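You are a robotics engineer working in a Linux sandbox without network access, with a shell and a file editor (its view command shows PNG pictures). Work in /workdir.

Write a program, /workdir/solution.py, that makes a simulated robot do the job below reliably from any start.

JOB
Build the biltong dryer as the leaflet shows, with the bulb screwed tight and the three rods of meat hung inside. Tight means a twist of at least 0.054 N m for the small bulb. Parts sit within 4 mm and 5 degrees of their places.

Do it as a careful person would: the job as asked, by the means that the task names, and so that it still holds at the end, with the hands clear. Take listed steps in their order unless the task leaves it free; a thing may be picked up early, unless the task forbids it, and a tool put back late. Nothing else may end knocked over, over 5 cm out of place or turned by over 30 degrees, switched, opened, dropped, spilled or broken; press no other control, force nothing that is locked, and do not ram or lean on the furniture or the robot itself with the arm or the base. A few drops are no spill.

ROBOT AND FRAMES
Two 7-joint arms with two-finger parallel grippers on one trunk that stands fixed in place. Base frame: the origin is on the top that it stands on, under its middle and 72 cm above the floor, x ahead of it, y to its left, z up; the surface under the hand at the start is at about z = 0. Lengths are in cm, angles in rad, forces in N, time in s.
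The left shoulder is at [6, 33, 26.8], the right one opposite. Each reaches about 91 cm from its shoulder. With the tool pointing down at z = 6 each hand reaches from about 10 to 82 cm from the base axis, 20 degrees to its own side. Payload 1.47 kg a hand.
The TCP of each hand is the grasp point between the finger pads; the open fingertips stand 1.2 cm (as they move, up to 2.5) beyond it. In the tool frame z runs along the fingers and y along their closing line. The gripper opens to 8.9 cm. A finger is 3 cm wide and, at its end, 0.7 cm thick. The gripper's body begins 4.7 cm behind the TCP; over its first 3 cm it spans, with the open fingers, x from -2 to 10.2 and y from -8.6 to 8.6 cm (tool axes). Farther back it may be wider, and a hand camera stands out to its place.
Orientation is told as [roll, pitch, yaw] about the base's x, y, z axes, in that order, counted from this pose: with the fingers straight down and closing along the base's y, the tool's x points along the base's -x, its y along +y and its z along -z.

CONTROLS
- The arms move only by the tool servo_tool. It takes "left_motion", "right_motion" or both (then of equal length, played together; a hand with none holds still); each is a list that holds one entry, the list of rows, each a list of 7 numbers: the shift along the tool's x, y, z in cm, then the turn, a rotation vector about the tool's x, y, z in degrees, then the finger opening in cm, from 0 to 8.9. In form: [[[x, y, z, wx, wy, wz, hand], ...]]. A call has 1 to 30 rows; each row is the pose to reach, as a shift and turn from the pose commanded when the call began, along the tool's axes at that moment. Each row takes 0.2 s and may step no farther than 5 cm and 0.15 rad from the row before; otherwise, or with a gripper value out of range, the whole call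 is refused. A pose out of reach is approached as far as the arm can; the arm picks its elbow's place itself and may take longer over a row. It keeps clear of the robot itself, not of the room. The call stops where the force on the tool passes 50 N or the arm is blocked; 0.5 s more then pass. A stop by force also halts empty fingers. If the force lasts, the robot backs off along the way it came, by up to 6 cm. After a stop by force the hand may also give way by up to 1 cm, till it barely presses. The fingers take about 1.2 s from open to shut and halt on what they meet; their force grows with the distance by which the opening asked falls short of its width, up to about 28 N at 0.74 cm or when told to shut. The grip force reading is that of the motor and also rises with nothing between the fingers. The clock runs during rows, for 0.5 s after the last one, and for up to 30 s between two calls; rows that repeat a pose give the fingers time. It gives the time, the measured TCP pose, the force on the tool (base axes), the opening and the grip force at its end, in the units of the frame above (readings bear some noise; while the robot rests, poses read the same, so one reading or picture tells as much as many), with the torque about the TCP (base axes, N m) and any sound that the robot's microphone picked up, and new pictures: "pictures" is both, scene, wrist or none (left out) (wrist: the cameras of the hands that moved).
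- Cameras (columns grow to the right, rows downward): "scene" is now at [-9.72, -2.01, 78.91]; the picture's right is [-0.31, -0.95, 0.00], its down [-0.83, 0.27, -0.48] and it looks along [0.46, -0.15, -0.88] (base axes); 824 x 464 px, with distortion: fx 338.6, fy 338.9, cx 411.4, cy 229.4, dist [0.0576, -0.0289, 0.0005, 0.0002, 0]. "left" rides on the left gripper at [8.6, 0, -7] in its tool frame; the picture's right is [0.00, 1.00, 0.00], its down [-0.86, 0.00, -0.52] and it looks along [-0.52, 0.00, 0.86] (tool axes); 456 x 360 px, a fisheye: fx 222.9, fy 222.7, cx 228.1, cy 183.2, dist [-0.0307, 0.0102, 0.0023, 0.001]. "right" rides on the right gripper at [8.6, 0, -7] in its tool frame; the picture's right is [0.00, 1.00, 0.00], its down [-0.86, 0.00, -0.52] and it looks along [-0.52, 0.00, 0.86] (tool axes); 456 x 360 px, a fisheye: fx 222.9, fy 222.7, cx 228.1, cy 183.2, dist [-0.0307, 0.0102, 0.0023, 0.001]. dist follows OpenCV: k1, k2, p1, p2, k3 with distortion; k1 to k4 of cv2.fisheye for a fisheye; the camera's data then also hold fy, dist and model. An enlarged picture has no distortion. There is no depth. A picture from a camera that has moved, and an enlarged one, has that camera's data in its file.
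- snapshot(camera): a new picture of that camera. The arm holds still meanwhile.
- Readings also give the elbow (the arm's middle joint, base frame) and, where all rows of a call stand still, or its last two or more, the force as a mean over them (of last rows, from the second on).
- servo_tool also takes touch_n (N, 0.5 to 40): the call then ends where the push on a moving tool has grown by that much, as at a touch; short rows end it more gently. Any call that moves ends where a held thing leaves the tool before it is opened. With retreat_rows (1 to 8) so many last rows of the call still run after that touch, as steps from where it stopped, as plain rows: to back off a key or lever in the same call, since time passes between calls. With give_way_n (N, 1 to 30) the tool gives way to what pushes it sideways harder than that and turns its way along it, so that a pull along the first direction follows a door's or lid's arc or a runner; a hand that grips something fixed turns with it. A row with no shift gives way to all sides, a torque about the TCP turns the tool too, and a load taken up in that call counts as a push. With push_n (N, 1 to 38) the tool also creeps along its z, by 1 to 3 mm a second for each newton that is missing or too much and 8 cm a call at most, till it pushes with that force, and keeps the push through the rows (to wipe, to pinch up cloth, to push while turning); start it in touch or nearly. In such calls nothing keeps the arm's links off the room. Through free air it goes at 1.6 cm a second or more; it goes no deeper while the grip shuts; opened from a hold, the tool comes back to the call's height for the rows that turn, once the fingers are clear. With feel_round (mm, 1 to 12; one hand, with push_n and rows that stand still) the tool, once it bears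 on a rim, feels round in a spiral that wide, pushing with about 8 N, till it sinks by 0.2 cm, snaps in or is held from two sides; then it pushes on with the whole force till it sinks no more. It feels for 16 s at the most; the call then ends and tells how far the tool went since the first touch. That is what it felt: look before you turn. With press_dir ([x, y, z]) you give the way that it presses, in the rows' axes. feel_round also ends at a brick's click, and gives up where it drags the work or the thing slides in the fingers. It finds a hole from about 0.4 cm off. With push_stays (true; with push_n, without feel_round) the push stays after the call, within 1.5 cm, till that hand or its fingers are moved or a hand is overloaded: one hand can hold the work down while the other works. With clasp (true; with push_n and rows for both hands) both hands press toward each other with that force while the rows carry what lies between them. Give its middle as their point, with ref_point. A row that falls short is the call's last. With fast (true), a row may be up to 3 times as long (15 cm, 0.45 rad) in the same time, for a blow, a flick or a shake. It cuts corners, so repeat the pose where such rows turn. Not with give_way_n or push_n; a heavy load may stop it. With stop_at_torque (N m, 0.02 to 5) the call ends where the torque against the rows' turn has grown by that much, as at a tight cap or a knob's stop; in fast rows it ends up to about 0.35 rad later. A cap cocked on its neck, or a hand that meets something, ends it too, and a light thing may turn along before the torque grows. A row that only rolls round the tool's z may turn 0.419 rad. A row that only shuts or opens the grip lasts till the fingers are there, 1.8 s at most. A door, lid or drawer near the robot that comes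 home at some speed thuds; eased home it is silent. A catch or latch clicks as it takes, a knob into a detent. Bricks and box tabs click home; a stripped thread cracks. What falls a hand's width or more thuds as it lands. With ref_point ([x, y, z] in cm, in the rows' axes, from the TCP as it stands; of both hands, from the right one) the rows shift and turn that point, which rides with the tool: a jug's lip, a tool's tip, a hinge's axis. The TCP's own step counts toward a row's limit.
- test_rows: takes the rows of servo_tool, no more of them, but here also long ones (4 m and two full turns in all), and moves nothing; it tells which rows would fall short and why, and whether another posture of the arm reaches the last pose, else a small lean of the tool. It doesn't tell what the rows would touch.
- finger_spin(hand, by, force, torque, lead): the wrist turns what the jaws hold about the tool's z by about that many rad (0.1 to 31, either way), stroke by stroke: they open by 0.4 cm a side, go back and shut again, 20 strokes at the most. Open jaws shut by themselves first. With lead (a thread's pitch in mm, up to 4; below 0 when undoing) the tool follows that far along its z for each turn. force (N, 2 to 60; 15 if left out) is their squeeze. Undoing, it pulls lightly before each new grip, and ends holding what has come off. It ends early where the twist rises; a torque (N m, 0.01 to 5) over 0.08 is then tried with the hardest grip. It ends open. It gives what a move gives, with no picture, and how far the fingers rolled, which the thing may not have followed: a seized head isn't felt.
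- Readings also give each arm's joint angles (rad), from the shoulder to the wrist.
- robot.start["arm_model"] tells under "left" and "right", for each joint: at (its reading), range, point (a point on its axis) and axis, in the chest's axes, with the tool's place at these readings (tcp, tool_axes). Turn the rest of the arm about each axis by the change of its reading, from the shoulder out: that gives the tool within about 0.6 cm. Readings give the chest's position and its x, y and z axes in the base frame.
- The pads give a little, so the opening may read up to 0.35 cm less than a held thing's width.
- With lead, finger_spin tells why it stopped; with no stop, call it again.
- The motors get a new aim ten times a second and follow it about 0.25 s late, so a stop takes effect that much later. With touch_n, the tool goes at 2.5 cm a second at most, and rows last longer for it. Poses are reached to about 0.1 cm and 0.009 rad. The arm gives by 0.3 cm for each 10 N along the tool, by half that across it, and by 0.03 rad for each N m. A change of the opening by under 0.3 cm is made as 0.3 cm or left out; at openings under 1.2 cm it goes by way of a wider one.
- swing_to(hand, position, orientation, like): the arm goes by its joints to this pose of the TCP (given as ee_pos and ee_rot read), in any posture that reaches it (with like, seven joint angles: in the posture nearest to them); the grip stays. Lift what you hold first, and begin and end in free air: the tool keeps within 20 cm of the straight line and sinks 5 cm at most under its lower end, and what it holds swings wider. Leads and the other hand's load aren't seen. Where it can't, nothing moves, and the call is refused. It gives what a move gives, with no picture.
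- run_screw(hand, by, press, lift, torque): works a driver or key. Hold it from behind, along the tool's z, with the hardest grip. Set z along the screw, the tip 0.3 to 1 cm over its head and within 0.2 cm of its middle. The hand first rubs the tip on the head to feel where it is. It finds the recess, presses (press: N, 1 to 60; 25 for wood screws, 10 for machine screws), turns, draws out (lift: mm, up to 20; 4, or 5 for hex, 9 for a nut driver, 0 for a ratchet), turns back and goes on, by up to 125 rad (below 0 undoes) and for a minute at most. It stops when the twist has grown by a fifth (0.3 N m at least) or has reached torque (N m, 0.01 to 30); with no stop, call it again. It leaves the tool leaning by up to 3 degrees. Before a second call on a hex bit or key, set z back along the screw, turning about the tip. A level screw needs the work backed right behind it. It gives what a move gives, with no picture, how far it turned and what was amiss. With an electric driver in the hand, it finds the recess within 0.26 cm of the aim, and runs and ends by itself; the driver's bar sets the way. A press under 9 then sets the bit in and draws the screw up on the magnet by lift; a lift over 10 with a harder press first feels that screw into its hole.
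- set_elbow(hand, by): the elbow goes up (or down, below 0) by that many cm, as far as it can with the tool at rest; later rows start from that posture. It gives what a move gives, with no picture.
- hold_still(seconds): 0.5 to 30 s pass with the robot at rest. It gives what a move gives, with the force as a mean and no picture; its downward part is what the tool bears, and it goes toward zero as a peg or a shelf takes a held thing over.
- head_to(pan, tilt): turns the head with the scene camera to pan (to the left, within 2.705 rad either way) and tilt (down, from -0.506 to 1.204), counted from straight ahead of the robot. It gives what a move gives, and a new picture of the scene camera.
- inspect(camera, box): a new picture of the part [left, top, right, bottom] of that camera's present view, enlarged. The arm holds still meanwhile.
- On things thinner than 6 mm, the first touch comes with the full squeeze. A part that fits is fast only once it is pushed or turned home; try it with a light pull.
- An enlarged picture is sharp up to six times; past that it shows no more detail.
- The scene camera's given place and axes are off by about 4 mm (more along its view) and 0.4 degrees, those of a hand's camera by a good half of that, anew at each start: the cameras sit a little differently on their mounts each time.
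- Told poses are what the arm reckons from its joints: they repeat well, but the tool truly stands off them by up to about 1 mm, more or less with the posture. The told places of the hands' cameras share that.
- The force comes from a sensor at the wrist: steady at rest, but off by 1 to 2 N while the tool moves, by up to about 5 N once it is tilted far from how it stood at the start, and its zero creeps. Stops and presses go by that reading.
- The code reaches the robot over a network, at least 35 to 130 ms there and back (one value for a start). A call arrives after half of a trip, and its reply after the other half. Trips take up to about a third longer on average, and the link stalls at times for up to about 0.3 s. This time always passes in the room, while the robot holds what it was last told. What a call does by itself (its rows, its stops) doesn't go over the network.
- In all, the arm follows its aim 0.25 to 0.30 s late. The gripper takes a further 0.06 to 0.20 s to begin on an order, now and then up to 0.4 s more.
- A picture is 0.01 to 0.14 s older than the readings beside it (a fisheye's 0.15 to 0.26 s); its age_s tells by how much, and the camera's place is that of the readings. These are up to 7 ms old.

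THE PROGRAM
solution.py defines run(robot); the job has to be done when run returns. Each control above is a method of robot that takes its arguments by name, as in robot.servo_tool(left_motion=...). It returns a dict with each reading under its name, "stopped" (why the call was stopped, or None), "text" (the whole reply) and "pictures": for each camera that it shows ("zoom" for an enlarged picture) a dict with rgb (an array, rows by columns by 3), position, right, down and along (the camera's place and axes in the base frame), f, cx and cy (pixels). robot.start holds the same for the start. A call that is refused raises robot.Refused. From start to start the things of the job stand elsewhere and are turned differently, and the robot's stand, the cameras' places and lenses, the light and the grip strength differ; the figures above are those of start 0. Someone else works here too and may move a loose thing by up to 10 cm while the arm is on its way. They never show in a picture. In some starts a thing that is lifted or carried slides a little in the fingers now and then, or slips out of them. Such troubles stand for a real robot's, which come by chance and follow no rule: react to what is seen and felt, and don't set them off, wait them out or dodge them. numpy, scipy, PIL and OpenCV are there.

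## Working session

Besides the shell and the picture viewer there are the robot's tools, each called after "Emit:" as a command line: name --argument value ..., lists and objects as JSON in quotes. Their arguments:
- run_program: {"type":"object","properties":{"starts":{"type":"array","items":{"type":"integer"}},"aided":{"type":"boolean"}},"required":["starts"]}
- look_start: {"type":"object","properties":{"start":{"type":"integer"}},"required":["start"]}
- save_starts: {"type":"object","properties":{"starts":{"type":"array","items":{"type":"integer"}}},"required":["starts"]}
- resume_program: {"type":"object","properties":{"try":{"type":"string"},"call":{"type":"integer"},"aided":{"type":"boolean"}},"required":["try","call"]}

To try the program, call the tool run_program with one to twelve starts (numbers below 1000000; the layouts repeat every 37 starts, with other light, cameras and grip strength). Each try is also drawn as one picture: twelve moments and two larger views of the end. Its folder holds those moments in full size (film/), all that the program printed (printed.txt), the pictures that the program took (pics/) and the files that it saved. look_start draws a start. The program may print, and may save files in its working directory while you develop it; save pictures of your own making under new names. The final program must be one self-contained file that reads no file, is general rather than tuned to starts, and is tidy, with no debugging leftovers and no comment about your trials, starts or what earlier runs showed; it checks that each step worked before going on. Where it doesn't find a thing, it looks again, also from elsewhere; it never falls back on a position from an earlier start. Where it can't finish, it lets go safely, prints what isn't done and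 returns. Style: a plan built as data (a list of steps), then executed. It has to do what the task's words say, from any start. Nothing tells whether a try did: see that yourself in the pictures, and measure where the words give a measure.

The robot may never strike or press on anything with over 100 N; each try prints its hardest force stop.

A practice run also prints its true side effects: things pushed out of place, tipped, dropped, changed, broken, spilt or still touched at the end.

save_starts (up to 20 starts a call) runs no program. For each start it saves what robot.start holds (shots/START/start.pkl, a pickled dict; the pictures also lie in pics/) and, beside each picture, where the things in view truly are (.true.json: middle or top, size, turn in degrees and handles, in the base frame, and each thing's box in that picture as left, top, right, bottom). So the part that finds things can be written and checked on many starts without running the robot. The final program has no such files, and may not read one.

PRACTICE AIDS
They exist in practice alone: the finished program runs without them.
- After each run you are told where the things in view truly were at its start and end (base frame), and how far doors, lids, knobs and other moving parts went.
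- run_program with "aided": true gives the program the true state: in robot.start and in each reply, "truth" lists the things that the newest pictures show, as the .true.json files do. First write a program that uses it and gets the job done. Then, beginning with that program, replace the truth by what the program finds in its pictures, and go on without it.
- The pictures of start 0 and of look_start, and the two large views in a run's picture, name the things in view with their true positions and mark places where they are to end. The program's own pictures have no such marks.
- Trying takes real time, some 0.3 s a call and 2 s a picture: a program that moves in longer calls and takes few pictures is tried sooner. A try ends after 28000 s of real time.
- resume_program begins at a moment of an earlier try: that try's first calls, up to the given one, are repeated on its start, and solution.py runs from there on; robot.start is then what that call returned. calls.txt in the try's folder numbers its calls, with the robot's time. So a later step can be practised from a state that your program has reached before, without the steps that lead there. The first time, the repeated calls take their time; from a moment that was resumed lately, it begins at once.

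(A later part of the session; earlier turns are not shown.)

```bash
cd /workdir && cat src/30_seeing.py src/40_hand.py
```

```text
# ---------------------------------------------------------------- fitting shapes to pictures

NEAR = (0.12, 0.08, 0.05, 0.03, 0.0, 0.0)
WIDE = (0.6, 0.45, 0.3, 0.2) + NEAR
FIXED = (0,) * 6


class Estimate:
    """A pose that a fit may adjust. Spread is its doubt along and about its own axes; 0 holds an axis fixed."""

    def __init__(self, pose, spread=FIXED):
        self.pose = pose
        self.doubt(spread)

    def doubt(self, spread):
        self.prior, self.spread = self.pose, np.array(spread, float)


class Body(Estimate):
    def __init__(self, shape, pose, spread=FIXED):
        super().__init__(pose, spread)
        self.shape = shape

    def placed(self):
        return [(self.pose, solid) for solid in self.shape.solids]


class Picture:
    """The camera's true pose is the told one, corrected by its mount and by the slack of this one standpoint."""

    def __init__(self, data, mount, slack=None, screens=()):
        self.data, self.mount, self.screens = data, mount, list(screens)
        self.slack = slack or Estimate(np.eye(4))
        axes = Rotation.from_matrix(np.array([data['right'], data['down'], data['along']]).T).as_matrix()
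        self.told = make_pose(data['position'], axes)
        self.rgb = np.asarray(data['rgb'], np.float32)
        self.smoothed = {}

    @property
    def pose(self):
        return self.told @ self.mount.pose @ self.slack.pose

    def pixels(self, local):
        """Pixels of points in the camera's axes."""
        data, depth = self.data, np.maximum(local[..., 2], 1e-3)
        x, y = local[..., 0] / depth, local[..., 1] / depth
        if data.get('model') == 'fisheye':
            radius = np.maximum(np.hypot(x, y), 1e-9)
            angle = np.arctan(radius)
            scale = angle * np.polyval(np.r_[data['dist'][::-1], 1], angle ** 2) / radius
            x, y = x * scale, y * scale
        elif data.get('model') == 'radial':
            k1, k2, p1, p2, k3 = data['dist']
            square = np.minimum(x * x + y * y, 2.5)
            scale = np.polyval([k3, k2, k1, 1], square)
            x, y = (x * scale + 2 * p1 * x * y + p2 * (square + 2 * x * x),
                    y * scale + 2 * p2 * x * y + p1 * (square + 2 * y * y))
        return np.stack([data['f'] * x + data['cx'], data.get('fy', data['f']) * y + data['cy']], axis=-1) - PIXEL_ORIGIN

    def project(self, points):
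        return self.pixels(apply(inverse(self.pose), points))

    def within(self, pixels, margin=3):
        rows, columns = self.rgb.shape[:2]
        inside = ((pixels > margin) & (pixels < (columns - margin, rows - margin))).all(axis=-1)
        if self.data.get('model') == 'fisheye':
            inside &= np.linalg.norm(pixels - (self.data['cx'], self.data['cy']), axis=-1) < 0.49 * columns
        return inside

    def shows(self, points, solids=()):
        eye = self.pose[:3, 3]
        seen, rays = self.within(self.project(points)), unit(points - eye)
        for pose, solid in itertools.chain(self.screens, solids):
            middle = apply(pose, solid.middle) - eye
            near = np.flatnonzero(seen & ((rays @ middle) ** 2 > middle @ middle - solid.radius ** 2))
            if len(near) and not solid.glass:
                back = inverse(pose)
                seen[near] = ~solid.hides(apply(back, points[near]), apply(back, eye))
        return seen

    def sample(self, pixels, blur=0.6):
        blur = round(blur * 2) / 2
        if blur not in self.smoothed:
            self.smoothed[blur] = cv2.GaussianBlur(self.rgb, (0, 0), blur)
        grid = pixels.reshape(len(pixels), -1, 2).astype(np.float32)
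        values = cv2.remap(self.smoothed[blur], grid, None, cv2.INTER_LINEAR, borderMode=cv2.BORDER_REPLICATE)
        return values.reshape(*pixels.shape[:-1], 3)


class Trace:
    """The edge pieces of one body in one picture, and how they move across themselves with the poses."""

    def __init__(self, body, picture, solids):
        self.body, self.picture = body, picture
        to_camera = inverse(picture.pose) @ body.pose
        middles, halves = body.shape.edges(inverse(to_camera)[:3, 3])
        span = picture.project(apply(body.pose, middles + halves)) - picture.project(apply(body.pose, middles - halves))
        keep = picture.shows(apply(body.pose, middles), solids) & (np.linalg.norm(span, axis=1) > 1.2)
        self.points, self.span = middles[keep], span[keep]
        local = apply(to_camera, self.points)
        self.pixels = picture.pixels(local)
        self.normal = unit(self.span[:, ::-1] * (1, -1))
        slope = np.stack([((picture.pixels(local + step) - self.pixels) * self.normal).sum(axis=1)
                          for step in np.eye(3) * 1e-3], axis=1) / 1e-3
        own = slope @ to_camera[:3, :3]
        self.by_body = np.hstack([own, np.cross(self.points, own)])
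        self.by_camera = -np.hstack([slope, np.cross(local, slope)])
        self.scale = np.linalg.norm(slope, axis=1)
        self.noise = np.hypot(0.35, 0.025 * self.scale)

    def profiles(self, reach, step):
        """Offsets across the pieces (px) and the picture's edge strength there, from 0 to 1."""
        count = math.ceil(reach / step) + 2
        offsets = np.arange(-count, count + 1) * step
        along = np.linspace(-0.4, 0.4, 7)[None, None, :, None] * self.span[:, None, None, :]
        across = offsets[None, :, None, None] * self.normal[:, None, None, :]
        colour = self.picture.sample(self.pixels[:, None, None, :] + across + along, max(0.6, 0.7 * step)).mean(axis=2)
        change = np.linalg.norm(colour[:, 2:] - colour[:, :-2], axis=2) / (2 * step) * max(1.0, step)
        change *= 160 / (colour[:, 1:-1].mean(axis=2) + 60)
        return offsets[1:-1], change ** 2 / (change ** 2 + FAINT_EDGE ** 2) * (0.75 + 0.25 * change / (change + 25))

    def match(self, reach):
        """For each piece the offset (px) of the likeliest edge within about reach cm, and its strength."""
        width = np.maximum(reach * self.scale, 2 * self.noise)
        step = max(0.5, float(np.median(width)) / 8)
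        offsets, strength = self.profiles(2 * float(np.percentile(width, 80)), step)
        before, at, after = strength[:, :-2], strength[:, 1:-1], strength[:, 2:]
        peak = (at >= before) & (at > after)
        place = offsets[1:-1] + step * 0.5 * (before - after) / np.minimum(before - 2 * at + after, -1e-9)
        best = np.argmax(peak * at * np.exp(-0.5 * (np.where(peak, place, 0) / width[:, None]) ** 2), axis=1)
        rows = np.arange(len(best))
        return np.where(peak, place, 0)[rows, best], (peak * at)[rows, best], width


def traces(bodies, pictures, scenery=()):
    solids = [entry for body in (*bodies, *scenery) for entry in body.placed()]
    found = [Trace(body, picture, solids) for body in bodies for picture in pictures]
    return [trace for trace in found if len(trace.points)]


def adjust(bodies, pictures, scenery=(), reaches=NEAR):
    """Moves every free estimate so that the bodies' edges lie on the pictures' edges."""
    free = {id(e): e for e in (*bodies, *(p.mount for p in pictures), *(p.slack for p in pictures)) if e.spread.any()}
    column = {key: 6 * k for k, key in enumerate(free)}
    if not free:
        return
    stiffness = np.concatenate([1 / np.maximum(e.spread, 1e-6) ** 2 for e in free.values()])
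    for reach in reaches:
        slopes, offsets, strengths, widths, noises = [], [], [], [], []
        for trace in traces(bodies, pictures, scenery):
            slope = np.zeros((len(trace.points), len(stiffness)))
            for estimate, part in ((trace.body, trace.by_body), (trace.picture.mount, trace.by_camera),
                                   (trace.picture.slack, trace.by_camera)):
                if id(estimate) in column:
                    slope[:, column[id(estimate)]:column[id(estimate)] + 6] = part
            for store, value in zip((slopes, offsets, strengths, widths, noises), (slope, *trace.match(reach), trace.noise)):
                store.append(value)
        if not slopes:
            return
        slope = np.vstack(slopes)
        offset, strength, width, noise = map(np.concatenate, (offsets, strengths, widths, noises))
        pull = np.concatenate([difference(e.pose, e.prior) for e in free.values()])
        change = np.zeros(len(stiffness))
        for tight in (1.0, 0.7, 0.5, 0.5):
            miss = (offset - slope @ change) / np.maximum(width * tight, noise)
            weight = strength / (1 + miss ** 2 / 2) ** 2 / (2 * noise) ** 2
            change = np.linalg.solve(slope.T @ (slope * weight[:, None]) + np.diag(stiffness),
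                                     slope.T @ (weight * offset) + stiffness * pull)
        for key, estimate in free.items():
            estimate.pose = nudged(estimate.pose, change[column[key]:column[key] + 6])


def support(body, pictures, scenery=()):
    """The share of the body's edge pieces in view that lie on an edge, and their number."""
    hits = []
    for trace in traces([body], pictures, scenery):
        offset, strength, _ = trace.match(0.0)
        hits += list((np.abs(offset) < 1.6 * trace.noise) & (strength > 0.35))
    return (float(np.mean(hits)) if hits else 0.0), len(hits)


def likely_changes(found, slopes, spans, count):
    """The changes within the spans that put most pieces on edges, best first."""
    steps = 8 if np.count_nonzero(spans) > 2 else 16
    axes = [np.linspace(-span, span, 2 * steps + 1) if span else [0.0] for span in spans]
    grid = np.stack(np.meshgrid(*axes, indexing='ij'), axis=-1)
    score = np.zeros(grid.shape[:-1])
    for trace, slope in zip(found, slopes):
        travel = np.abs(slope) @ spans
        step = max(0.7, float(np.median(travel)) / steps / 3)
        offsets, strength = trace.profiles(min(float(travel.max()), 60 * step), step)
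        strength = ndimage.uniform_filter1d(ndimage.maximum_filter1d(strength, 3, axis=1), 3, axis=1)
        index = np.clip(np.rint((grid.astype(np.float32) @ slope.T.astype(np.float32) - offsets[0]) / step), 0, len(offsets) - 1)
        score += strength[np.arange(len(slope)), index.astype(int)].sum(axis=-1)
    peaks = np.flatnonzero(score == ndimage.maximum_filter(score, 3))
    return grid.reshape(-1, 6)[peaks[np.argsort(-score.ravel()[peaks])[:count]]]


def locate(body, pictures, spans, scenery=(), tries=3):
    """Searches round the body's pose, up to the spans along its own axes, and fits it. Returns its support."""
    spans, start = np.array(spans, float), body.pose
    found = traces([body], pictures, scenery)
    changes = [np.zeros(6)]
    if found and spans.any():
        changes += list(likely_changes(found, [trace.by_body for trace in found], spans, tries))
    results = []
    for change in changes:
        body.pose = nudged(start, change)
        adjust([body], pictures, scenery)
        share, pieces = support(body, pictures, scenery)
        moved = np.abs(difference(start, body.pose))[spans > 0] / spans[spans > 0]
        results.append((share * pieces / (pieces + 12), min(1.0, np.linalg.norm(moved)), body.pose))
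    share, _, body.pose = max(results, key=lambda result: result[0] - 0.04 * result[1])
    return share


class TopView:
    """The pictures laid on the level z: their colours, and their edges as strength and twice the direction."""

    def __init__(self, pictures, solids, xs, ys, z):
        points = np.stack(np.broadcast_arrays(xs[:, None], ys[None, :], z), axis=-1)
        self.layers, self.views, edges = [], np.full(points.shape[:2], 0.5), 0j
        for picture in pictures:
            rays = picture.pose[:3, 3] - points
            seen = unit(rays)[..., 2] > 0.55
            seen[seen] = picture.shows(points[seen], solids)
            if seen.any():
                per_cell = picture.data['f'] * (xs[1] - xs[0]) / np.median(np.linalg.norm(rays[seen], axis=1))
                colour = picture.sample(picture.project(points), max(0.6, 0.4 * per_cell))
                along_x, along_y = np.gradient(colour, axis=(0, 1))
                change = ((along_y - 1j * along_x) ** 2).sum(axis=2) * (160 / (colour.mean(axis=2) + 60)) ** 2
                edges = edges + seen * change / (np.abs(change) + CLEAR_EDGE ** 2)
                self.layers.append((seen, (colour[..., 2] - colour[..., 0]) / (colour[..., 2] + colour[..., 0] + 10)))
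                self.views += seen
        self.edges = (edges / self.views).astype(np.complex64)

    def tinted(self, tint):
        inside = sum(seen * np.clip(0.5 + np.minimum(cool - tint[0], tint[1] - cool) / 0.06, 0, 1) for seen, cool in self.layers)
        return (inside / self.views).astype(np.float32)


def search(shape, pictures, scenery, area, floor, turns, count):
    """Scores and poses at which the shape's upper side fits the pictures best. It repeats so often in a full turn."""
    middles, halves = shape.edges(np.array([0, 0, 1e4]))
    level = np.abs(halves[:, 2]) < 1e-6
    middles, directions = middles[level], unit(halves[level, :2]) @ (1, 1j)
    radius = np.linalg.norm(shape.corners[:, :2], axis=1).max()
    cell = 0.3 if radius < 8 else 0.5
    rim = math.ceil(radius / cell) + 1
    xs, ys = (np.arange(low - rim * cell, high + rim * cell, cell) for low, high in area)
    rows, columns = len(xs) - 2 * rim, len(ys) - 2 * rim
    solids = [entry for body in scenery for entry in body.placed()]
    view = functools.cache(lambda z: TopView(pictures, solids, xs, ys, floor + z))
    tinted = functools.cache(lambda z, tint: view(z).tinted(tint))

    def under(field, point, spin):
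        place = complex(*point[:2]) * spin / cell
        return field[rim + round(place.real):, rim + round(place.imag):][:rows, :columns]

    best, best_yaw = np.zeros((rows, columns)), np.zeros((rows, columns))
    for yaw in np.arange(0, 2 * PI / turns, 1.5 * cell / radius) if turns else [0.0]:
        spin = np.exp(1j * yaw)
        edges = sum(under(view(round(2 * point[2]) / 2).edges, point, spin) * complex(direction * spin).conjugate() ** 2
                    for point, direction in zip(middles, directions)).real / len(middles)
        colours = sum(under(tinted(round(point[2]), tint), point, spin) for tint, point in shape.patches) / len(shape.patches)
        best_yaw[edges * colours > best] = yaw
        best = np.maximum(best, edges * colours)
    peaks = np.argwhere((best == ndimage.maximum_filter(best, 7)) & (best > 0))
    peaks = sorted(peaks, key=lambda peak: -best[tuple(peak)])[:count]
    return [(best[i, j], shift(xs[rim + i], ys[rim + j], floor) @ turn(z=best_yaw[i, j])) for i, j in peaks]


# ---------------------------------------------------------------- cameras and arms

class Camera:
    def __init__(self, robot, name, doubt):
        self.robot, self.name = robot, name
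        self.mount = Estimate(np.eye(4), doubt)
        self.lens = Picture(robot.start['pictures'][name], self.mount)
        self.told = self.lens.told

    def box_round(self, points):
        """The box of the present view that holds the points."""
        rows, columns = self.lens.rgb.shape[:2]
        size = np.array([columns, rows])
        pixels = np.clip(self.lens.pixels(apply(inverse(self.told @ self.mount.pose), points)), 0, size)
        half = np.maximum(np.ptp(pixels, axis=0) / 2, size / 12)
        middle = np.clip((pixels.min(axis=0) + pixels.max(axis=0)) / 2, half, size - half)
        return [int(value) for value in (*(middle - half), *(middle + half))]

    def point(self, pan, tilt_down):
        """Turns the head that carries this camera."""
        self.told = Picture(self.robot.head_to(pan=pan, tilt=tilt_down)['pictures'][self.name], self.mount).told

    def take(self, points=None, screens=()):
        """A picture of the whole view, or one enlarged round the points."""
        if points is None:
            data = self.robot.snapshot(camera=self.name)['pictures'][self.name]
        else:
            data = self.robot.inspect(camera=self.name, box=self.box_round(points))['pictures']['zoom']
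        return Picture(data, self.mount, None, screens)


class Hand:
    """One arm with its gripper. Its aim is the pose last commanded, its pose the one measured."""

    def __init__(self, robot, side):
        self.robot, self.side = robot, side
        self.outward = 1 if side == 'left' else -1
        self.shoulder = np.array([6.0, 33.0 * self.outward])
        self.camera = Camera(robot, side, (0.25, 0.25, 0.3, 0.005, 0.005, 0.005))
        self.camera_place = inverse(self.told_pose(robot.start)) @ self.camera.told
        self.opening = OPEN
        self.read(robot.start)
        self.aim = self.pose

    def told_pose(self, reply):
        rotation = Rotation.from_euler('xyz', reply[self.side + '_ee_rot']).as_matrix()
        return make_pose(reply[self.side + '_ee_pos'], rotation) @ DOWN

    def read(self, reply):
        self.reply = reply
        self.pose = self.told_pose(reply)
        self.camera.told = self.pose @ self.camera_place
        self.force = np.array(reply[self.side + '_contact_force'])
        self.torque = np.array(reply[self.side + '_ft_torque'])
        self.width = reply[self.side + '_grip_width']
        self.joints = reply[self.side + '_joint angles']
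        self.elbow = np.array(reply[self.side + '_elbow'])

    def placed(self):
        return [(self.pose, solid) for solid in gripper_solids(round(float(np.clip(self.width, 0, OPEN)), 1))]

    def arm(self):
        """The hand, the forearm and the upper arm as solids."""
        ball = np.array(circle(6, 0, 8) + circle(4, 4.5, 8) + circle(4, -4.5, 8))
        links = [Solid(np.vstack([ball + self.elbow, ball + end])) for end in (apply(self.pose, (0, 0, -28)), (*self.shoulder, 27))]
        return self.placed() + [(np.eye(4), link) for link in links]

    def motion(self, poses):
        rows, last = [], np.zeros(3)
        for pose in poses:
            change = difference(self.aim, pose)
            last = min(change[3:], change[3:] - 2 * PI * unit(change[3:]), key=lambda vector: np.linalg.norm(vector - last))
            rows.append([*map(float, change[:3]), *map(float, np.degrees(last)), float(self.opening)])
        return {self.side + '_motion': [rows]}

    def follow(self, poses, **options):
        """Moves through the poses; returns whether nothing stopped the hand."""
        for first in range(0, len(poses), 30):
            batch = poses[first:first + 30]
            self.read(self.robot.servo_tool(**self.motion(batch), **options))
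            error = difference(batch[-1], self.pose)
            stopped = self.reply['stopped'] or any('out of reach' in key for key in self.reply)
            strayed = np.linalg.norm(error[:3]) > 0.15 or np.linalg.norm(error[3:]) > 0.01
            self.aim = self.pose if stopped or strayed else nudged(batch[-1], 0.3 * error)
            if stopped:
                return False
        return True

    def line(self, goal, step=3.0, **options):
        return self.follow(straight(self.aim, goal, step), **options)

    def grip(self, opening):
        self.opening = opening
        self.follow([self.aim])

    def polar(self, pose):
        """Bearing and radius from the shoulder, height, the wrist's roll and the two leans."""
        x, y = pose[:2, 3] - self.shoulder
        bearing, yaw = math.atan2(y, x), heading(pose @ inverse(DOWN))
        leans = rotvec(pose @ inverse(DOWN) @ turn(z=-yaw))[:2]
        return np.array([bearing, math.hypot(x, y), pose[2, 3], (yaw - bearing) % (2 * PI), *leans])

    def strain(self, pose):
        """How awkward a pose is for the wrist and the shoulder; infinite where it is hopeless."""
        roll = self.polar(pose)[3]
        radius = np.linalg.norm(apply(pose, (0, 0, -25))[:2] - self.shoulder)
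        if min(roll, 2 * PI - roll) < 0.3 or not 19 < radius < 76:
            return math.inf
        return 1.5 * max(0.0, abs(roll - PI) - 2.1) + 0.15 * max(0.0, 26 - radius, radius - 68)

    def sweep(self, start, goal):
        """Poses round the shoulder from start to goal that never roll the wrist through its stop."""
        first, last = self.polar(start), self.polar(goal)
        if np.linalg.norm(start[:2, 3] - self.aim[:2, 3]) < 12 and np.allclose(start[:3, :3], self.aim[:3, :3], atol=0.05):
            roll = PI + self.outward * self.joints[6]
            first[3] = roll + wrap(first[3] - roll)
        span = last - first
        count = max(1, math.ceil(max(math.hypot(span[0] * max(first[1], last[1]), span[1], span[2]) / 4.0,
                                     math.hypot(span[0] + span[3], span[4], span[5]) / 0.13)))
        poses = []
        for bearing, radius, z, roll, lean_x, lean_y in first + np.outer(np.arange(1, count + 1) / count, span):
            place = self.shoulder + radius * np.array([math.cos(bearing), math.sin(bearing)])
            poses.append(shift(*place, z) @ turn(lean_x, lean_y) @ turn(z=bearing + roll) @ DOWN)
        return poses

    def way(self, start, goal, height, lead):
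        """Straight up to the height, lead cm towards the goal, on round the shoulder, and straight down."""
        above_start, above_goal = (shift(z=height - pose[2, 3]) @ pose for pose in (start, goal))
        ahead = shift(*lead * unit(above_goal[:3, 3] - above_start[:3, 3])) @ above_start
        across = straight(above_start, ahead, 4.0) + self.sweep(ahead, above_goal)
        return straight(start, above_start, 4.0) + [above_start], across, [above_goal] + straight(above_goal, goal, 4.0)

    def reaches(self, poses):
        picks = np.unique(np.linspace(0, len(poses) - 1, 30).round().astype(int))
        reply = self.robot.test_rows(**self.motion([poses[k] for k in picks]))
        if 'every row is in reach' not in reply['text']: print('   no reach:', str([v for k, v in reply.items() if 'short' in k])[:150])  #DBG
        return 'every row is in reach' in reply['text']


def viewing_pose(target, bearing, elevation, reach):
    """The tool's pose that puts its camera on that bearing and elevation from the target, clear of the fingers."""
    eye = np.add(target, reach * np.array([math.cos(bearing) * math.cos(elevation),
                                           math.sin(bearing) * math.cos(elevation), math.sin(elevation)]))
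    return shift(*eye) @ tool_pose((0, 0, 0), bearing + PI, elevation - 1.25) @ shift(-8.6, 0, 7)
```

```bash
cd /workdir && cat src/45_kinds.py src/50_bench.py src/55_plan.py
```

```text
# ---------------------------------------------------------------- kinds of things

FLAT = (1, 1, 0.05, 0.002, 0.002, 0.05)
LOOSE = (1, 1, 0.4, 0.12, 0.12, 0.1)
SEATED = (0.4, 0.4, 0.15, 0.02, 0.02, 0.02)


@dataclass(eq=False)
class Kind:
    """turns is how often the shape repeats in a full turn (0: round); a holder has contents, with their poses in it."""
    name: str
    shape: Shape
    turns: int
    doubt: tuple
    floor: float = 0.0
    contents: tuple = ()

    def likenesses(self):
        """The turns that leave such a thing looking the same."""
        count = self.turns or 24
        return [turn(z=2 * PI * k / count) for k in range(count)]


BASE = Kind('base', base_shape(), 2, FLAT)
BULB = Kind('bulb', bulb_shape(), 0, SEATED)
GUARD = Kind('guard', guard_shape(), 0, LOOSE, MAT / 2)
DISH = Kind('dish', dish_shape(), 2, LOOSE, MAT / 2)
BOARD = Kind('end board', board_shape(), 1, SEATED)
PANE = Kind('pane', pane_shape(), 2, SEATED)
ROD = Kind('rod', rod_shape(), 2, (0.4, 0.4, 0.15, 0.02, 0, 0.02))
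LID = Kind('lid', lid_shape(), 2, (1, 1, 0.4, 0.04, 0.04, 0.1), MAT)
FAN = Kind('fan', fan_shape(), 0, LOOSE, MAT / 2)
LEAFLET = Kind('leaflet', leaflet_shape(), 1, FLAT)
RACK = Kind('rack', rack_shape(), 1, FLAT, contents=(
    (BULB, shift(-4.4, -4.0, 0.8)), (PANE, shift(1.0, 0, MAT)), (PANE, shift(5.2, 0, MAT)),
    (BOARD, shift(9.6, 0, MAT)), (BOARD, shift(14.2, 0, MAT))))
STAND = Kind('rod stand', stand_shape(), 1, FLAT, contents=tuple((ROD, shift(x, 0, 3.6)) for x in (5.0, 9.2, 13.4)))


class Thing(Body):
    """Its riders stand in or on it and go where it goes. A built-in thing has its place on the base."""

    def __init__(self, kind, pose=np.eye(4), holder=None):
        super().__init__(kind.shape, pose)
        self.kind, self.holder, self.place = kind, holder, None
        self.riders = [Thing(member, pose @ seat, self) for member, seat in kind.contents]

    def doubt(self, spread):
        super().doubt(spread)
        if spread is not FIXED and not self.kind.turns:
            self.spread[5] = 0

    @property
    def corners(self):
        return apply(self.pose, self.shape.corners)

    @property
    def group(self):
        return [self] + self.riders

    def whole(self):
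        """A stand-in that has the shape of this thing with its riders."""
        stand_in = copy.copy(self)
        stand_in.shape = Shape()
        for member in self.group:
            stand_in.shape.include(member.shape, inverse(self.pose) @ member.pose)
        stand_in.doubt(self.kind.doubt)
        return stand_in

    def move_to(self, pose):
        motion = pose @ inverse(self.pose)
        for member in self.group:
            member.pose = motion @ member.pose

    def ride(self, holder):
        if self.holder:
            self.holder.riders.remove(self)
        if holder:
            holder.riders.append(self)
        self.holder = holder


# ---------------------------------------------------------------- the bench: what stands where

TABLE = ((-2, 72), (-78, 78))
SAFE_HEIGHT = 31.0
WALL_BEHIND_STAND = 17.5
SLACK = (0.04, 0.04, 0.04, 0.001, 0.001, 0.001)
WANTED = (RACK, STAND, LEAFLET, LID, FAN, DISH, DISH, GUARD)
# Views for the left hand, mirrored for the right: offset from the base's middle, bearing, elevation, distance.
FIRST_VIEWS = (((0, 0, 2), -1.3, 1.1, 32), ((0, 27, 0), -PI / 2, 1.15, 41), ((20, 36, 0), 0, 1.2, 41),
               ((-2, 38, 0), PI / 2, 1.3, 41), ((0, 0, 2), 1.3, 1.0, 32))
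MORE_VIEWS = (((-10, 25, 0), 0, 1.05, 43), ((30, 40, 0), -PI / 2, 1.3, 41), ((5, 55, 0), -0.8, 1.2, 41),
              ((-12, 55, 0), 0, 1.05, 43), ((10, 25, 0), 0.8, 1.3, 41))


class GiveUp(Exception):
    """The job cannot go on."""


class Mishap(Exception):
    """This attempt at a step has failed."""


def robot_mounts():
    shape = Shape()
    for x, y in ((6, 33), (6, -33), (0, 0)):
        shape.lathe((6.5, 0), (6.5, 1.2), frame=shift(x, y))
        shape.lathe((5.0, 1.2), (5.0, 34), frame=shift(x, y))
    shape.solids.append(block(5, 5, 34, 85, glass=True))
    return Body(shape, np.eye(4))


def as_told(picture):
    """The same picture, with nothing about its camera left to adjust."""
    return Picture(picture.data, Estimate(picture.mount.pose), None, picture.screens)


class Bench:
    def __init__(self, robot):
        self.robot = robot
        self.hands = [Hand(robot, 'left'), Hand(robot, 'right')]
        self.scene = Camera(robot, 'scene', (0.5, 0.5, 1.0, 0.008, 0.008, 0.008))
        self.mounts = robot_mounts()
        self.room = [block(200, 200, -10, 0)]
        self.base = Thing(BASE)
        self.things = []

    def all(self, kind):
        return [thing for thing in self.things if thing.kind is kind]

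    def other(self, hand):
        return self.hands[1 - self.hands.index(hand)]

    def scenery(self, *without):
        return [self.mounts] + [thing for thing in self.things if thing not in without]

    def obstacles(self, hand, *without):
        placed = [entry for body in self.scenery(*without) for entry in body.placed()]
        return as_obstacles(placed + self.other(hand).arm() + [(np.eye(4), solid) for solid in self.room])

    def take(self, camera, points=None):
        return camera.take(points, [entry for hand in self.hands for entry in hand.arm()])

    def route(self, hand, start, goal, points, obstacles, lowest=0.0):
        """The lowest way from start to goal on which the points, riding with the tool, pass everything; or None."""
        lowest = max(lowest, start[2, 3], goal[2, 3])
        for height, lead in itertools.product(lowest + np.arange(0, 36, 3.0), (0.0, 10.0)):
            rise, across, fall = hand.way(start, goal, height, lead)
            if clearance(points, across, obstacles, 1.6) > 1.5:
                return rise + across + fall
        return None

    def visit(self, hand, goal):
        """Takes the empty hand to a pose. Returns whether it got there."""
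        way = self.route(hand, hand.aim, goal, gripper_skin(hand.opening), self.obstacles(hand), SAFE_HEIGHT)
        if not way: print('   visit not free')  #DBG
        return bool(way) and hand.reaches(way) and hand.follow(way)

    def view(self, hand, offset, bearing, elevation, reach):
        target = self.base.pose[:3, 3] + np.multiply(offset, (1, hand.outward, 1))
        return self.visit(hand, viewing_pose(target, bearing * hand.outward, elevation, reach))

    def park(self, hand):
        """Puts the hand aside, where its camera sees the base between the open fingers."""
        x, y = self.base.pose[:2, 3] + (0, 35 * hand.outward)
        for radius in (28, 32, 37):
            ahead = hand.shoulder[0] + math.sqrt(max(radius ** 2 - (y - hand.shoulder[1]) ** 2, 18 ** 2))
            goal = tool_pose((ahead, y, 36), math.atan2(-35 * hand.outward, x - ahead), -0.35)
            if distance(hand.pose, goal) < 3 and np.linalg.norm(difference(hand.pose, goal)[3:]) < 0.2 or self.visit(hand, goal):
                if hand.opening != OPEN:
                    hand.grip(OPEN)
                return
        raise GiveUp(f'the {hand.side} hand cannot get out of the way')

    def seek(self, thing, pictures, area=TABLE):
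        """Puts the thing where it matches the pictures best, clear of all others. Returns whether it matches anywhere."""
        kind, stand_in, scenery = thing.kind, thing.whole(), self.scenery(*thing.group)
        others = as_obstacles([entry for body in scenery for entry in body.placed()])
        upper = kind.shape.skin[kind.shape.skin[:, 2] > 0.6 * kind.shape.skin[:, 2].max()]
        footprint = np.vstack([upper * (1, 1, share) + (0, 0, 0.8) for share in (0.2, 0.6, 1.0)])
        matches = []
        for score, pose in search(stand_in.shape, pictures, scenery, area, kind.floor, kind.turns, 10):
            if score > 0.05 and len(matches) < 3 and clearance(footprint, [pose], others, 0.0) > -0.05:
                stand_in.pose = pose
                stand_in.doubt(kind.doubt)
                adjust([stand_in], pictures, scenery, WIDE)
                share = locate(stand_in, pictures, (0, 0.15 * kind.shape.corners[:, 1].max(), 0, 0, 0, 0), scenery, 1)
                matches.append((score * share, stand_in.pose))
                print('   cand', kind.name, '%.2f %.2f' % (score, share), where(stand_in.pose))  #DBG
        rating, pose = max(matches, key=lambda match: match[0], default=(0, None))
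        if rating > 0.05:
            thing.move_to(pose)
            self.things += [member for member in thing.group if member not in self.things]
        return rating > 0.05

    def find_base(self):
        for pan, tilt_down in ((None, None), (0.0, 1.1), (-0.5, 1.0), (0.5, 1.0)):
            if pan is not None:
                self.scene.point(pan, tilt_down)
            if self.seek(self.base, [as_told(self.take(self.scene))], ((10, 60), (-45, 45))):
                return
        raise GiveUp('the base is nowhere to be seen')

    def calibrate(self, pictures):
        """Finds how the cameras sit on their mounts, from their views of the base."""
        base = self.base
        for picture in pictures:
            seen = base.whole()
            locate(seen, [as_told(picture)], (1.5, 1.5, 0, 0, 0, 0))
            picture.slack = Estimate(np.eye(4), SLACK)
            picture.slack.pose = inverse(picture.told) @ base.pose @ inverse(seen.pose) @ picture.told
        base.doubt(FLAT)
        adjust([base], pictures, (), (0.2, 0.15) + NEAR)
        print('calib', where(base.pose), [('%.2f' % support(base, [p])[0], np.abs(difference(np.eye(4), p.slack.pose)[:3]).max().round(2).item()) for p in pictures])  #DBG
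        for estimate in (base, self.scene.mount, *(hand.camera.mount for hand in self.hands)):
            estimate.doubt(FIXED)

    def tour(self, views):
        """Lets each hand look round its side. Returns the close pictures of the base and the wide ones."""
        close, wide = [], []
        self.park(self.hands[1])
        for hand in self.hands:
            for offset, bearing, elevation, reach in views:
                if self.view(hand, offset, bearing, elevation, reach):
                    if reach < 35:
                        close.append(self.take(hand.camera, self.base.corners))
                    else:
                        wide.append(self.take(hand.camera))
            self.park(hand)
            close.append(self.take(hand.camera, self.base.corners))
        return close + [self.take(self.scene, self.base.corners)], wide + [self.take(self.scene)]

    def survey(self):
        self.find_base()
        close, wide = self.tour(FIRST_VIEWS)
        self.calibrate(close)
        missing = [thing for thing in map(Thing, WANTED) if not self.seek(thing, wide)]
        for stand in self.all(STAND):
            self.room.append(block(200, 10, 0, 100, y=stand.pose[1, 3] - WALL_BEHIND_STAND - 10))
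        if missing:
            wide += self.tour(MORE_VIEWS)[1]
            for thing in missing:
                self.seek(thing, wide)


# ---------------------------------------------------------------- the plan

@dataclass
class Hold:
    """Grips are (cost, the tool's pose in the part's axes); then the opening before, the width held, the opening after."""
    grips: list
    opening: float
    width: float
    release: float


def grips_at(positions, yaws, leans=(0.0,)):
    return [(2 * abs(lean), tool_pose(position, yaw, lean)) for position in positions for yaw in yaws for lean in leans]


ALONG, ACROSS = (0, PI), (PI / 2, -PI / 2)
ALL_ROUND = np.arange(24) * PI / 12
LEANS = (0.0, 0.26, -0.26, 0.52, -0.52)
HOLDS = {
    BULB: Hold(grips_at([(0, 0, 5.45)], ALL_ROUND), 4.5, 2.56, 4.5),
    GUARD: Hold(grips_at([(0, 0, 6.0)], ALL_ROUND, LEANS), 7.2, 5.05, 6.5),
    DISH: Hold(grips_at([(0, 2.7, 4.1), (0, -2.7, 4.1)], ALONG, LEANS)
               + grips_at([(4.4, 0, 4.1), (-4.4, 0, 4.1)], ACROSS, LEANS[:3]), 2.6, 0.2, 1.6),
    BOARD: Hold(grips_at([(0, 0, 14.6)], ACROSS), 3.0, 1.18, 2.6),
    PANE: Hold(grips_at([(0, 0, 13.8)], ACROSS), 2.8, 0.8, 2.2),
    ROD: Hold([(abs(roll), shift(z=ROD_AXIS) @ turn(y=roll) @ grip) for roll in (0, 0.25, -0.25)
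               for _, grip in grips_at([(0, 0, 1.8)], ACROSS)], 2.0, 0.8, 1.4),
    LID: Hold(grips_at([(0, 0, 4.1)], ALL_ROUND, LEANS), 7.4, 5.5, 7.0),
    FAN: Hold(grips_at([(0, 0, 3.7)], ALL_ROUND, LEANS), 7.5, 5.55, 7.0),
}


@dataclass
class Step:
    """place is the part's pose on the base. Over it, the part comes among others at the height entry, and meets
    what takes it at the height mouth. guide is the kind of part that takes it, if that is not the base."""
    name: str
    kind: Kind
    place: np.ndarray
    entry: float
    mouth: float
    guide: Kind = None
    twist: float = 0.0


PLAN = [
    Step('screw in the bulb', BULB, shift(z=3.1), 1.3, 1.3, twist=0.08),
    Step('set the guard over the bulb', GUARD, shift(z=DECK), 5.8, 0.6),
    Step('set the left dish in its pocket', DISH, shift(0, POCKET_Y, 1.0), 1.4, 1.4),
    Step('set the right dish in its pocket', DISH, shift(0, -POCKET_Y, 1.0), 1.4, 1.4),
    Step('stand the left end board in its slot', BOARD, shift(0, SLOT_Y, 1.0) @ turn(z=PI / 2), 3.0, 1.4),
    Step('stand the right end board in its slot', BOARD, shift(0, -SLOT_Y, 1.0) @ turn(z=-PI / 2), 3.0, 1.4),
    Step('slide the far pane down its grooves', PANE, shift(GROOVE, 0, DECK), 13.4, 13.4, BOARD),
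    Step('slide the near pane down its grooves', PANE, shift(-GROOVE, 0, DECK), 13.4, 13.4, BOARD),
    Step('hang the middle rod in its notches', ROD, shift(0, 0, 5.2), 10.6, 1.4, BOARD),
    Step('hang the far rod in its notches', ROD, shift(NOTCH, 0, 5.2), 10.6, 1.4, BOARD),
    Step('hang the near rod in its notches', ROD, shift(-NOTCH, 0, 5.2), 10.6, 1.4, BOARD),
    Step('put on the lid', LID, shift(z=15.1), 0.7, 0.7, BOARD),
    Step('set the fan in the collar', FAN, shift(z=16.95), 1.35, 1.35, LID),
]
```

```bash
cd /workdir && cat src/60_build.py; cat dev/spy.py dev/body.py dev/y.sh; ls dev runs
```

```text
# ---------------------------------------------------------------- building

HOVER = 8.0
TOUCH = 4.0
SURE = 0.5
HELD = (0.5, 0.04, 0.5, 0.01, 0.1, 0.01)
ATTEMPTS = 5


@dataclass
class Move:
    """grip is the tool's pose in the thing's axes; likeness is how the thing is to be turned in its place."""
    step: Step
    thing: Thing
    hand: Hand
    grip: np.ndarray
    likeness: np.ndarray

    @property
    def hold(self):
        return HOLDS[self.thing.kind]

    @property
    def taking(self):
        return self.thing.pose @ self.grip

    def bulk(self):
        """Points of the hand and its load, in the tool's axes."""
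        return np.vstack([gripper_skin(self.hold.width), apply(inverse(self.grip), self.thing.shape.skin)])


class Builder(Bench):
    def guides(self, step):
        return [thing for thing in self.base.riders if thing.kind is step.guide]

    def goal(self, step):
        """The part's place, as the things that take it really stand."""
        guides = self.guides(step)
        if not guides:
            return self.base.pose @ step.place
        x, _, z = step.place[:3, 3]
        ends = np.array([apply(guide.pose @ inverse(guide.place), (x, guide.place[1, 3], guide.place[2, 3] + guide.shape.corners[:, 2].max()))
                         for guide in guides])
        span = (ends[0] - ends[-1]) * np.sign(guides[0].place[1, 3])
        yaw = math.atan2(-span[0], span[1]) if len(guides) > 1 else heading(self.base.pose)
        return shift(*ends.mean(axis=0)[:2], self.base.pose[2, 3] + z) @ turn(z=yaw)

    def options(self, step, thing, hand):
        """The hand's ways to take the thing and to put it in, the easiest and roomiest first."""
        hold, goal, obstacles = HOLDS[thing.kind], self.goal(step), self.obstacles(hand, thing)
        known = {}

        def cost(pose, opening):
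            key = (opening, *pose.round(2).ravel())
            if key not in known:
                known[key] = hand.strain(pose)
                if known[key] < math.inf:
                    poses = [pose] + [moved for back in (2, 5, HOVER) for moved in (pose @ shift(z=-back), shift(z=back) @ pose)]
                    gap = clearance(gripper_skin(opening), poses, obstacles, 1.5)
                    known[key] += 2 * (1.5 - gap) ** 2 if gap > -0.1 else math.inf
            return known[key]

        rated = []
        for own_cost, grip in hold.grips:
            taking = thing.pose @ grip
            if cost(taking, hold.opening) < math.inf:
                costs = [(cost(goal @ likeness @ grip, hold.release) + 0.05 * abs(hand.polar(goal @ likeness @ grip)[3] - hand.polar(taking)[3]), likeness)
                         for likeness in thing.kind.likenesses()]
                for placing_cost, likeness in sorted(costs, key=lambda entry: entry[0])[:2]:
                    rated.append((own_cost + cost(taking, hold.opening) + placing_cost, Move(step, thing, hand, grip, likeness)))
        return [move for rating, move in sorted(rated, key=lambda entry: entry[0]) if rating < math.inf]

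    def above(self, move, height):
        """The tool's pose that holds the part so high over its place."""
        return shift(z=height) @ self.goal(move.step) @ move.likeness @ move.grip

    def height(self, move):
        return (move.hand.pose @ inverse(move.grip))[2, 3] - self.goal(move.step)[2, 3]

    def carrying_way(self, move, start):
        return self.route(move.hand, start, self.above(move, move.step.entry + 1.2), move.bulk(), self.obstacles(move.hand, move.thing))

    def choose(self, step, thing):
        """A move that the arm can make from beginning to end."""
        for hand in sorted(self.hands, key=lambda hand: hand.outward * (self.base.pose[1, 3] - thing.pose[1, 3])):
            self.park(self.other(hand))
            for move in self.options(step, thing, hand)[:20]:
                coming = self.route(hand, hand.aim, move.taking @ shift(z=-HOVER), gripper_skin(move.hold.opening), self.obstacles(hand))
                going = coming and self.carrying_way(move, move.taking)
                if going and hand.reaches(coming + [move.taking]) and hand.reaches(coming + [move.taking] + going + [self.above(move, 0)]):
                    return move, coming
                print('   option refused', bool(coming), bool(going), where(move.taking @ inverse(DOWN)))  #DBG
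        raise GiveUp(f'neither hand can take the {thing.kind.name} to its place')

    def examine(self, thing, pictures, span, starts=()):
        """Fits the thing and its riders to close pictures, also from other starts. Returns whether it is there."""
        fits = []
        for start in (thing.pose, *starts):
            seen = thing.whole()
            seen.pose = start
            seen.doubt(thing.kind.doubt)
            fits.append((locate(seen, pictures, (span, span, 0, 0, 0, 0), self.scenery(*thing.group)), seen.pose))
        share, pose = max(fits, key=lambda fit: fit[0])
        print('   examine', thing.kind.name, ' '.join('%.2f' % f[0] for f in fits), where(thing.pose), '->', where(pose), pictures[-1].number)  #DBG
        if share > SURE:
            thing.move_to(pose)
        return share > SURE

    def confirm(self, thing, hand):
        """Looks from over the thing whether it is still there, and where exactly."""
        own, scene = self.close_up(hand.camera, thing), self.close_up(self.scene, thing.holder or thing)
        scene.slack = Estimate(np.eye(4), SLACK)
        if thing.holder:
            found = self.examine(thing.holder, [self.take(hand.camera), scene], 1.0) and self.examine(thing, [own], 0.3)
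        else:
            x, y, _ = apply(thing.pose, (0, 0, thing.shape.corners[:, 2].max()))
            found = self.examine(thing, [scene, own], 1.0, [shift(x, y, z) @ turn(z=heading(thing.pose)) for z in (0, MAT)])
        return found and own

    def close_up(self, camera, *things):
        return self.take(camera, np.vstack([shifted for thing in things for shifted in (thing.corners - 1.0, thing.corners + 1.0)]))

    def find_again(self, thing, hand):
        """Looks for a thing that is not where it was: first from here, then from round about, then all over."""
        x, y = thing.pose[:2, 3]
        area = ((x - 15, x + 15), (y - 15, y + 15))
        pictures = [self.take(hand.camera), self.take(self.scene)]
        for bearing in (0, PI / 2, -PI / 2):
            if self.visit(hand, viewing_pose((x, y, 0), bearing, 1.2, 41)):
                pictures.append(self.take(hand.camera))
        if not (self.seek(thing, pictures, area) or self.seek(thing, self.tour(FIRST_VIEWS + MORE_VIEWS)[1])):
            raise GiveUp(f'the {thing.kind.name} is nowhere to be seen')

    def pick_up(self, step, thing):
        move, coming = self.choose(step, thing)
        hand, hold = move.hand, move.hold
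        print('  take', hand.side, where(move.taking @ inverse(DOWN)), 'put', where(self.above(move, 0) @ inverse(DOWN)))  #DBG
        hand.opening = hold.opening
        if not hand.follow(coming):
            raise Mishap('the hand was stopped on its way')
        first = self.confirm(thing, hand)
        if first and hand.line(move.taking @ shift(z=-3.5), 0.5, touch_n=TOUCH):
            first = self.examine(thing, [first, self.close_up(hand.camera, thing)], 0.3)
        if not first:
            hand.line(move.taking @ shift(z=-HOVER))
            self.find_again(thing.holder or thing, hand)
            raise Mishap(f'the {thing.kind.name} was not where it had been')
        if not hand.line(move.taking, 0.5, touch_n=TOUCH):
            say(hand, '   touch')  #DBG
            hand.line(hand.aim @ shift(z=-HOVER))
            raise Mishap('the fingers met something')
        hand.grip(0.0)
        say(hand, '   gripped')  #DBG
        if abs(hand.width - hold.width) > 0.35:
            hand.grip(hold.opening)
            hand.line(hand.aim @ shift(z=-HOVER))
            raise Mishap(f'the fingers missed the {thing.kind.name}')
        thing.ride(None)
        return move

    def carry(self, move, poses, **options):
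        """Moves the hand with its load. Returns whether nothing stopped it."""
        hand = move.hand
        free = hand.follow(poses, **options)
        if not free: say(hand, '   stop')  #DBG
        if hand.width < max(0.5 * move.hold.width, move.hold.width - 0.5):
            raise Mishap(f'the {move.thing.kind.name} slipped from the fingers')
        move.thing.pose = hand.pose @ inverse(move.grip)
        return free

    def bring(self, move, height, step=1.0, touch=TOUCH):
        return self.carry(move, straight(move.hand.aim, self.above(move, height), step), touch_n=touch)

    def watch(self, hand, *things):
        """Close pictures of the things from all three cameras."""
        pictures = [self.close_up(camera, *things) for camera in (hand.camera, self.other(hand).camera, self.scene)]
        for picture in pictures:
            picture.slack = Estimate(np.eye(4), SLACK)
        return pictures

    def sight(self, move):
        """Measures where the base stands, how the guides lean, and how the part sits in the fingers."""
        hand, thing, guides = move.hand, move.thing, self.guides(move.step)
        pictures = self.watch(hand, thing, *(guides or [self.base]))
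        dryer, rest = self.base.whole(), self.scenery(*self.base.group)
        share = locate(dryer, pictures, (0.6, 0.6, 0, 0, 0, 0), rest, 1)
        self.base.move_to(dryer.pose)
        held = Body(Shape(), hand.pose, HELD)
        held.shape.include(thing.shape, inverse(move.grip))
        own = locate(held, pictures, (1.2, 0, 1.2, 0, 0.2, 0), self.scenery(thing))
        for guide in guides:
            guide.doubt(SEATED)
        self.base.doubt((0.05, 0.05, 0.02, 0.001, 0.001, 0.003))
        adjust([held, self.base, *guides], pictures, self.scenery(thing, self.base, *guides))
        print('   sight base %.2f' % share, where(self.base.pose), 'held %.2f' % own, difference(hand.pose, held.pose), ['%.2f' % support(held, [p], self.scenery(thing))[0] for p in pictures], [where(g.pose) for g in guides], pictures[0].number)  #DBG
        thing.pose = held.pose @ inverse(move.grip)
        move.grip = inverse(thing.pose) @ hand.pose
        if not thing.kind.turns:
            move.likeness = turn(z=heading(thing.pose) - heading(self.goal(move.step)))

    def put_in(self, move):
        step, hand = move.step, move.hand
        way = self.carrying_way(move, hand.aim)
        if not way or not self.carry(move, way):
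            raise Mishap('the way to the dryer was blocked')
        self.sight(move)
        if step.entry > step.mouth + 2:
            self.bring(move, step.entry + 0.5)
            self.bring(move, step.mouth + 1.2)
            self.sight(move)
        for _ in range(4):
            self.bring(move, step.mouth + 0.5)
            say(hand, '   over mouth'); print('     err', difference(self.above(move, step.mouth + 0.5), hand.pose))  #DBG
            self.bring(move, -0.3, 0.25)
            print('   lowered to %.2f' % self.height(move))  #DBG
            if self.height(move) < (0.3 if not step.twist else 1.1):
                return
            self.carry(move, straight(hand.aim, shift(z=step.mouth + 0.8 - self.height(move)) @ hand.aim, 1.0))
            self.sight(move)
        raise GiveUp(f'the {move.thing.kind.name} does not go in')

    def screw(self, move):
        hand = move.hand
        hand.grip(move.hold.release)
        move.grip = turn(z=heading(move.grip @ inverse(DOWN))) @ move.hold.grips[0][1]
        hand.line(self.above(move, self.height(move)))
        for _ in range(5):
            hand.read(self.robot.finger_spin(hand=hand.side, by=25, torque=move.step.twist, lead=2.8))
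            hand.aim = hand.pose
            print('   spin', hand.reply['stopped'], hand.reply['fingers rolled'], '%.2f' % self.height(move))  #DBG
            if 'torque asked for' in (hand.reply['stopped'] or '') and hand.reply['fingers rolled'] < 0.3:
                return

    def let_go(self, move):
        hand = move.hand
        hand.grip(move.hold.release)
        hand.line(hand.aim @ shift(z=-4), 1.0)
        hand.line(shift(z=5) @ hand.aim)

    def check(self, move):
        thing, goal = move.thing, self.goal(move.step) @ move.likeness
        thing.pose = goal
        self.examine(thing, self.watch(move.hand, thing), 0.5)
        print('   placed', difference(goal, thing.pose))  #DBG
        thing.place = move.step.place @ move.likeness
        thing.ride(self.base)

    def perform(self, step):
        for _ in range(ATTEMPTS):
            thing = next(thing for thing in self.all(step.kind) if thing.place is None)
            try:
                move = self.pick_up(step, thing)
                self.put_in(move)
                if step.twist:
                    self.screw(move)
                self.let_go(move)
                self.check(move)
                return
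            except Mishap as mishap:
                print(f'{step.name}: {mishap}')
        raise GiveUp('too many attempts have failed')


import pickle as _pickle
_LOG = []
_take = Camera.take
def _spy_take(self, points=None, screens=()):
    p = _take(self, points, screens)
    _LOG.append(dict(camera=self.name, data={k: v for k, v in p.data.items()}, tag=_TAG[0], mount=self.mount.pose.copy(),
                     screens=[(a,b.corners) for a,b in screens], hands={h.side: (h.pose.copy(), h.width) for h in _HANDS}))
    with open('shot_%03d.pkl' % len(_LOG), 'wb') as f: _pickle.dump(_LOG[-1], f)
    p.number = len(_LOG)
    return p
Camera.take = _spy_take
_HANDS = []; _TAG = ['']
_init = Hand.__init__
def _spy_init(self, *a):
    _init(self, *a); _HANDS[:] = [h for h in _HANDS if h.side != self.side] + [self]
Hand.__init__ = _spy_init
np.set_printoptions(precision=3, suppress=True, linewidth=200)
def say(h, tag=''):
    r = h.reply; s = h.side
    print(tag, r['time_s'], r[s + '_ee_pos'], 'F', r[s + '_contact_force'], 'T', r[s + '_ft_torque'], 'w', h.width, (r['stopped'] or '')[-70:],
          [k for k in r if 'reach' in k] or '')
def where(p): return '(%.2f %.2f %.2f y%.1f t%.1f)' % (*p[:3, 3], math.degrees(heading(p)), math.degrees(tilt(p)))

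_out = open('log.txt', 'w')
_print = print
def print(*a, **k):
    _print(*a, **k, file=_out); _out.flush()
    if not str(a[0]).startswith((' ', '==', 'calib')): _print(*a, **k)
FIRST, LAST, STATE = %s, %s, %r
class _Counter:
    def __init__(s, robot): s._r = robot; s.n = 0; s.start = robot.start; s.Refused = robot.Refused
    def __getattr__(s, k):
        f = getattr(s._r, k)
        def g(**kw):
            s.n += 1; return f(**kw)
        return g
def _dump(b, name):
    import sys
    ids = {id(t): k for k, t in enumerate(b.things)}
    st = dict(things=[(t.kind.name, t.pose, t.place, ids.get(id(t.holder))) for t in b.things], room=[s.corners for s in b.room], calls=b.robot.n, start=b.robot.start, told=b.scene.told,
              mounts=[c.mount.pose for c in (b.scene, b.hands[0].camera, b.hands[1].camera)], hands=[(h.aim, h.opening, h.reply) for h in b.hands])
    _pickle.dump(st, open(name, 'wb'))
def _load(robot, name):
    st = _pickle.load(open(name, 'rb')); robot.start = st['start']; robot.n = st['calls']; b = Builder(robot)
    kinds = {k.name: k for k in (BASE, BULB, GUARD, DISH, BOARD, PANE, ROD, LID, FAN, LEAFLET, RACK, STAND)}
    for n, pose, place, _ in st['things']:
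        t = Thing(kinds[n], pose); t.riders = []; t.place = place; b.things.append(t)
    for t, (_, _, _, h) in zip(b.things, st['things']):
        if h is not None: t.ride(b.things[h])
    b.base = b.all(BASE)[0]; b.room = [Solid(c) for c in st['room']]
    for c, m in zip((b.scene, b.hands[0].camera, b.hands[1].camera), st['mounts']): c.mount.pose = m; c.mount.doubt(FIXED)
    for h, (aim, op, rep) in zip(b.hands, st['hands']): h.aim, h.opening = aim, op; h.read(rep)
    b.scene.told = st.get('told', b.scene.told)
    return b
def run(robot):
    import time
    robot = _Counter(robot)
    if STATE: b = _load(robot, '/workdir/runs/' + STATE + '/state_%%02d.pkl' %% FIRST)
    else:
        b = Builder(robot); b.survey()
        for t in b.things: print(' ',t.kind.name, where(t.pose))
    for k in range(FIRST, LAST):
        _dump(b, 'state_%%02d.pkl' %% k); print('== step', k, PLAN[k].name, 'calls', robot.n, 'cpu %%.0f' %% time.process_time()); _TAG[0] = str(k)
        try: b.perform(PLAN[k])
        except GiveUp as e: print('GIVE UP', k, e); return
    _dump(b, 'state_%%02d.pkl' %% LAST); print('== end calls', robot.n)
#!/bin/bash
# experiment build: y.sh < body
cd /workdir; cat src/*.py dev/spy.py - > solution.py; python3 -m py_compile solution.py
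dev:
basic.py
body.py
eng.py
hand0.py
io_.py
kit0.py
mont.py
probe_data.py
rect.py
rectv.py
refine.py
spy.py
t1.py
t10.py
t11.py
t2.py
t3.py
t4.py
t5.py
t6.py
t7.py
t8.py
t9.py
where.py
x.sh
y.sh
z.sh

runs:
002_start1
004_start0
005_start0
006_start0
007_start0
008_start0
009_start34
010_start30
011_start30
012_start30
013_start18
013_start2
013_start30
014_start0
014_start1
015_start0
016_start0
017_start0
018_start1
018_start2
018_start3
018_start6
```

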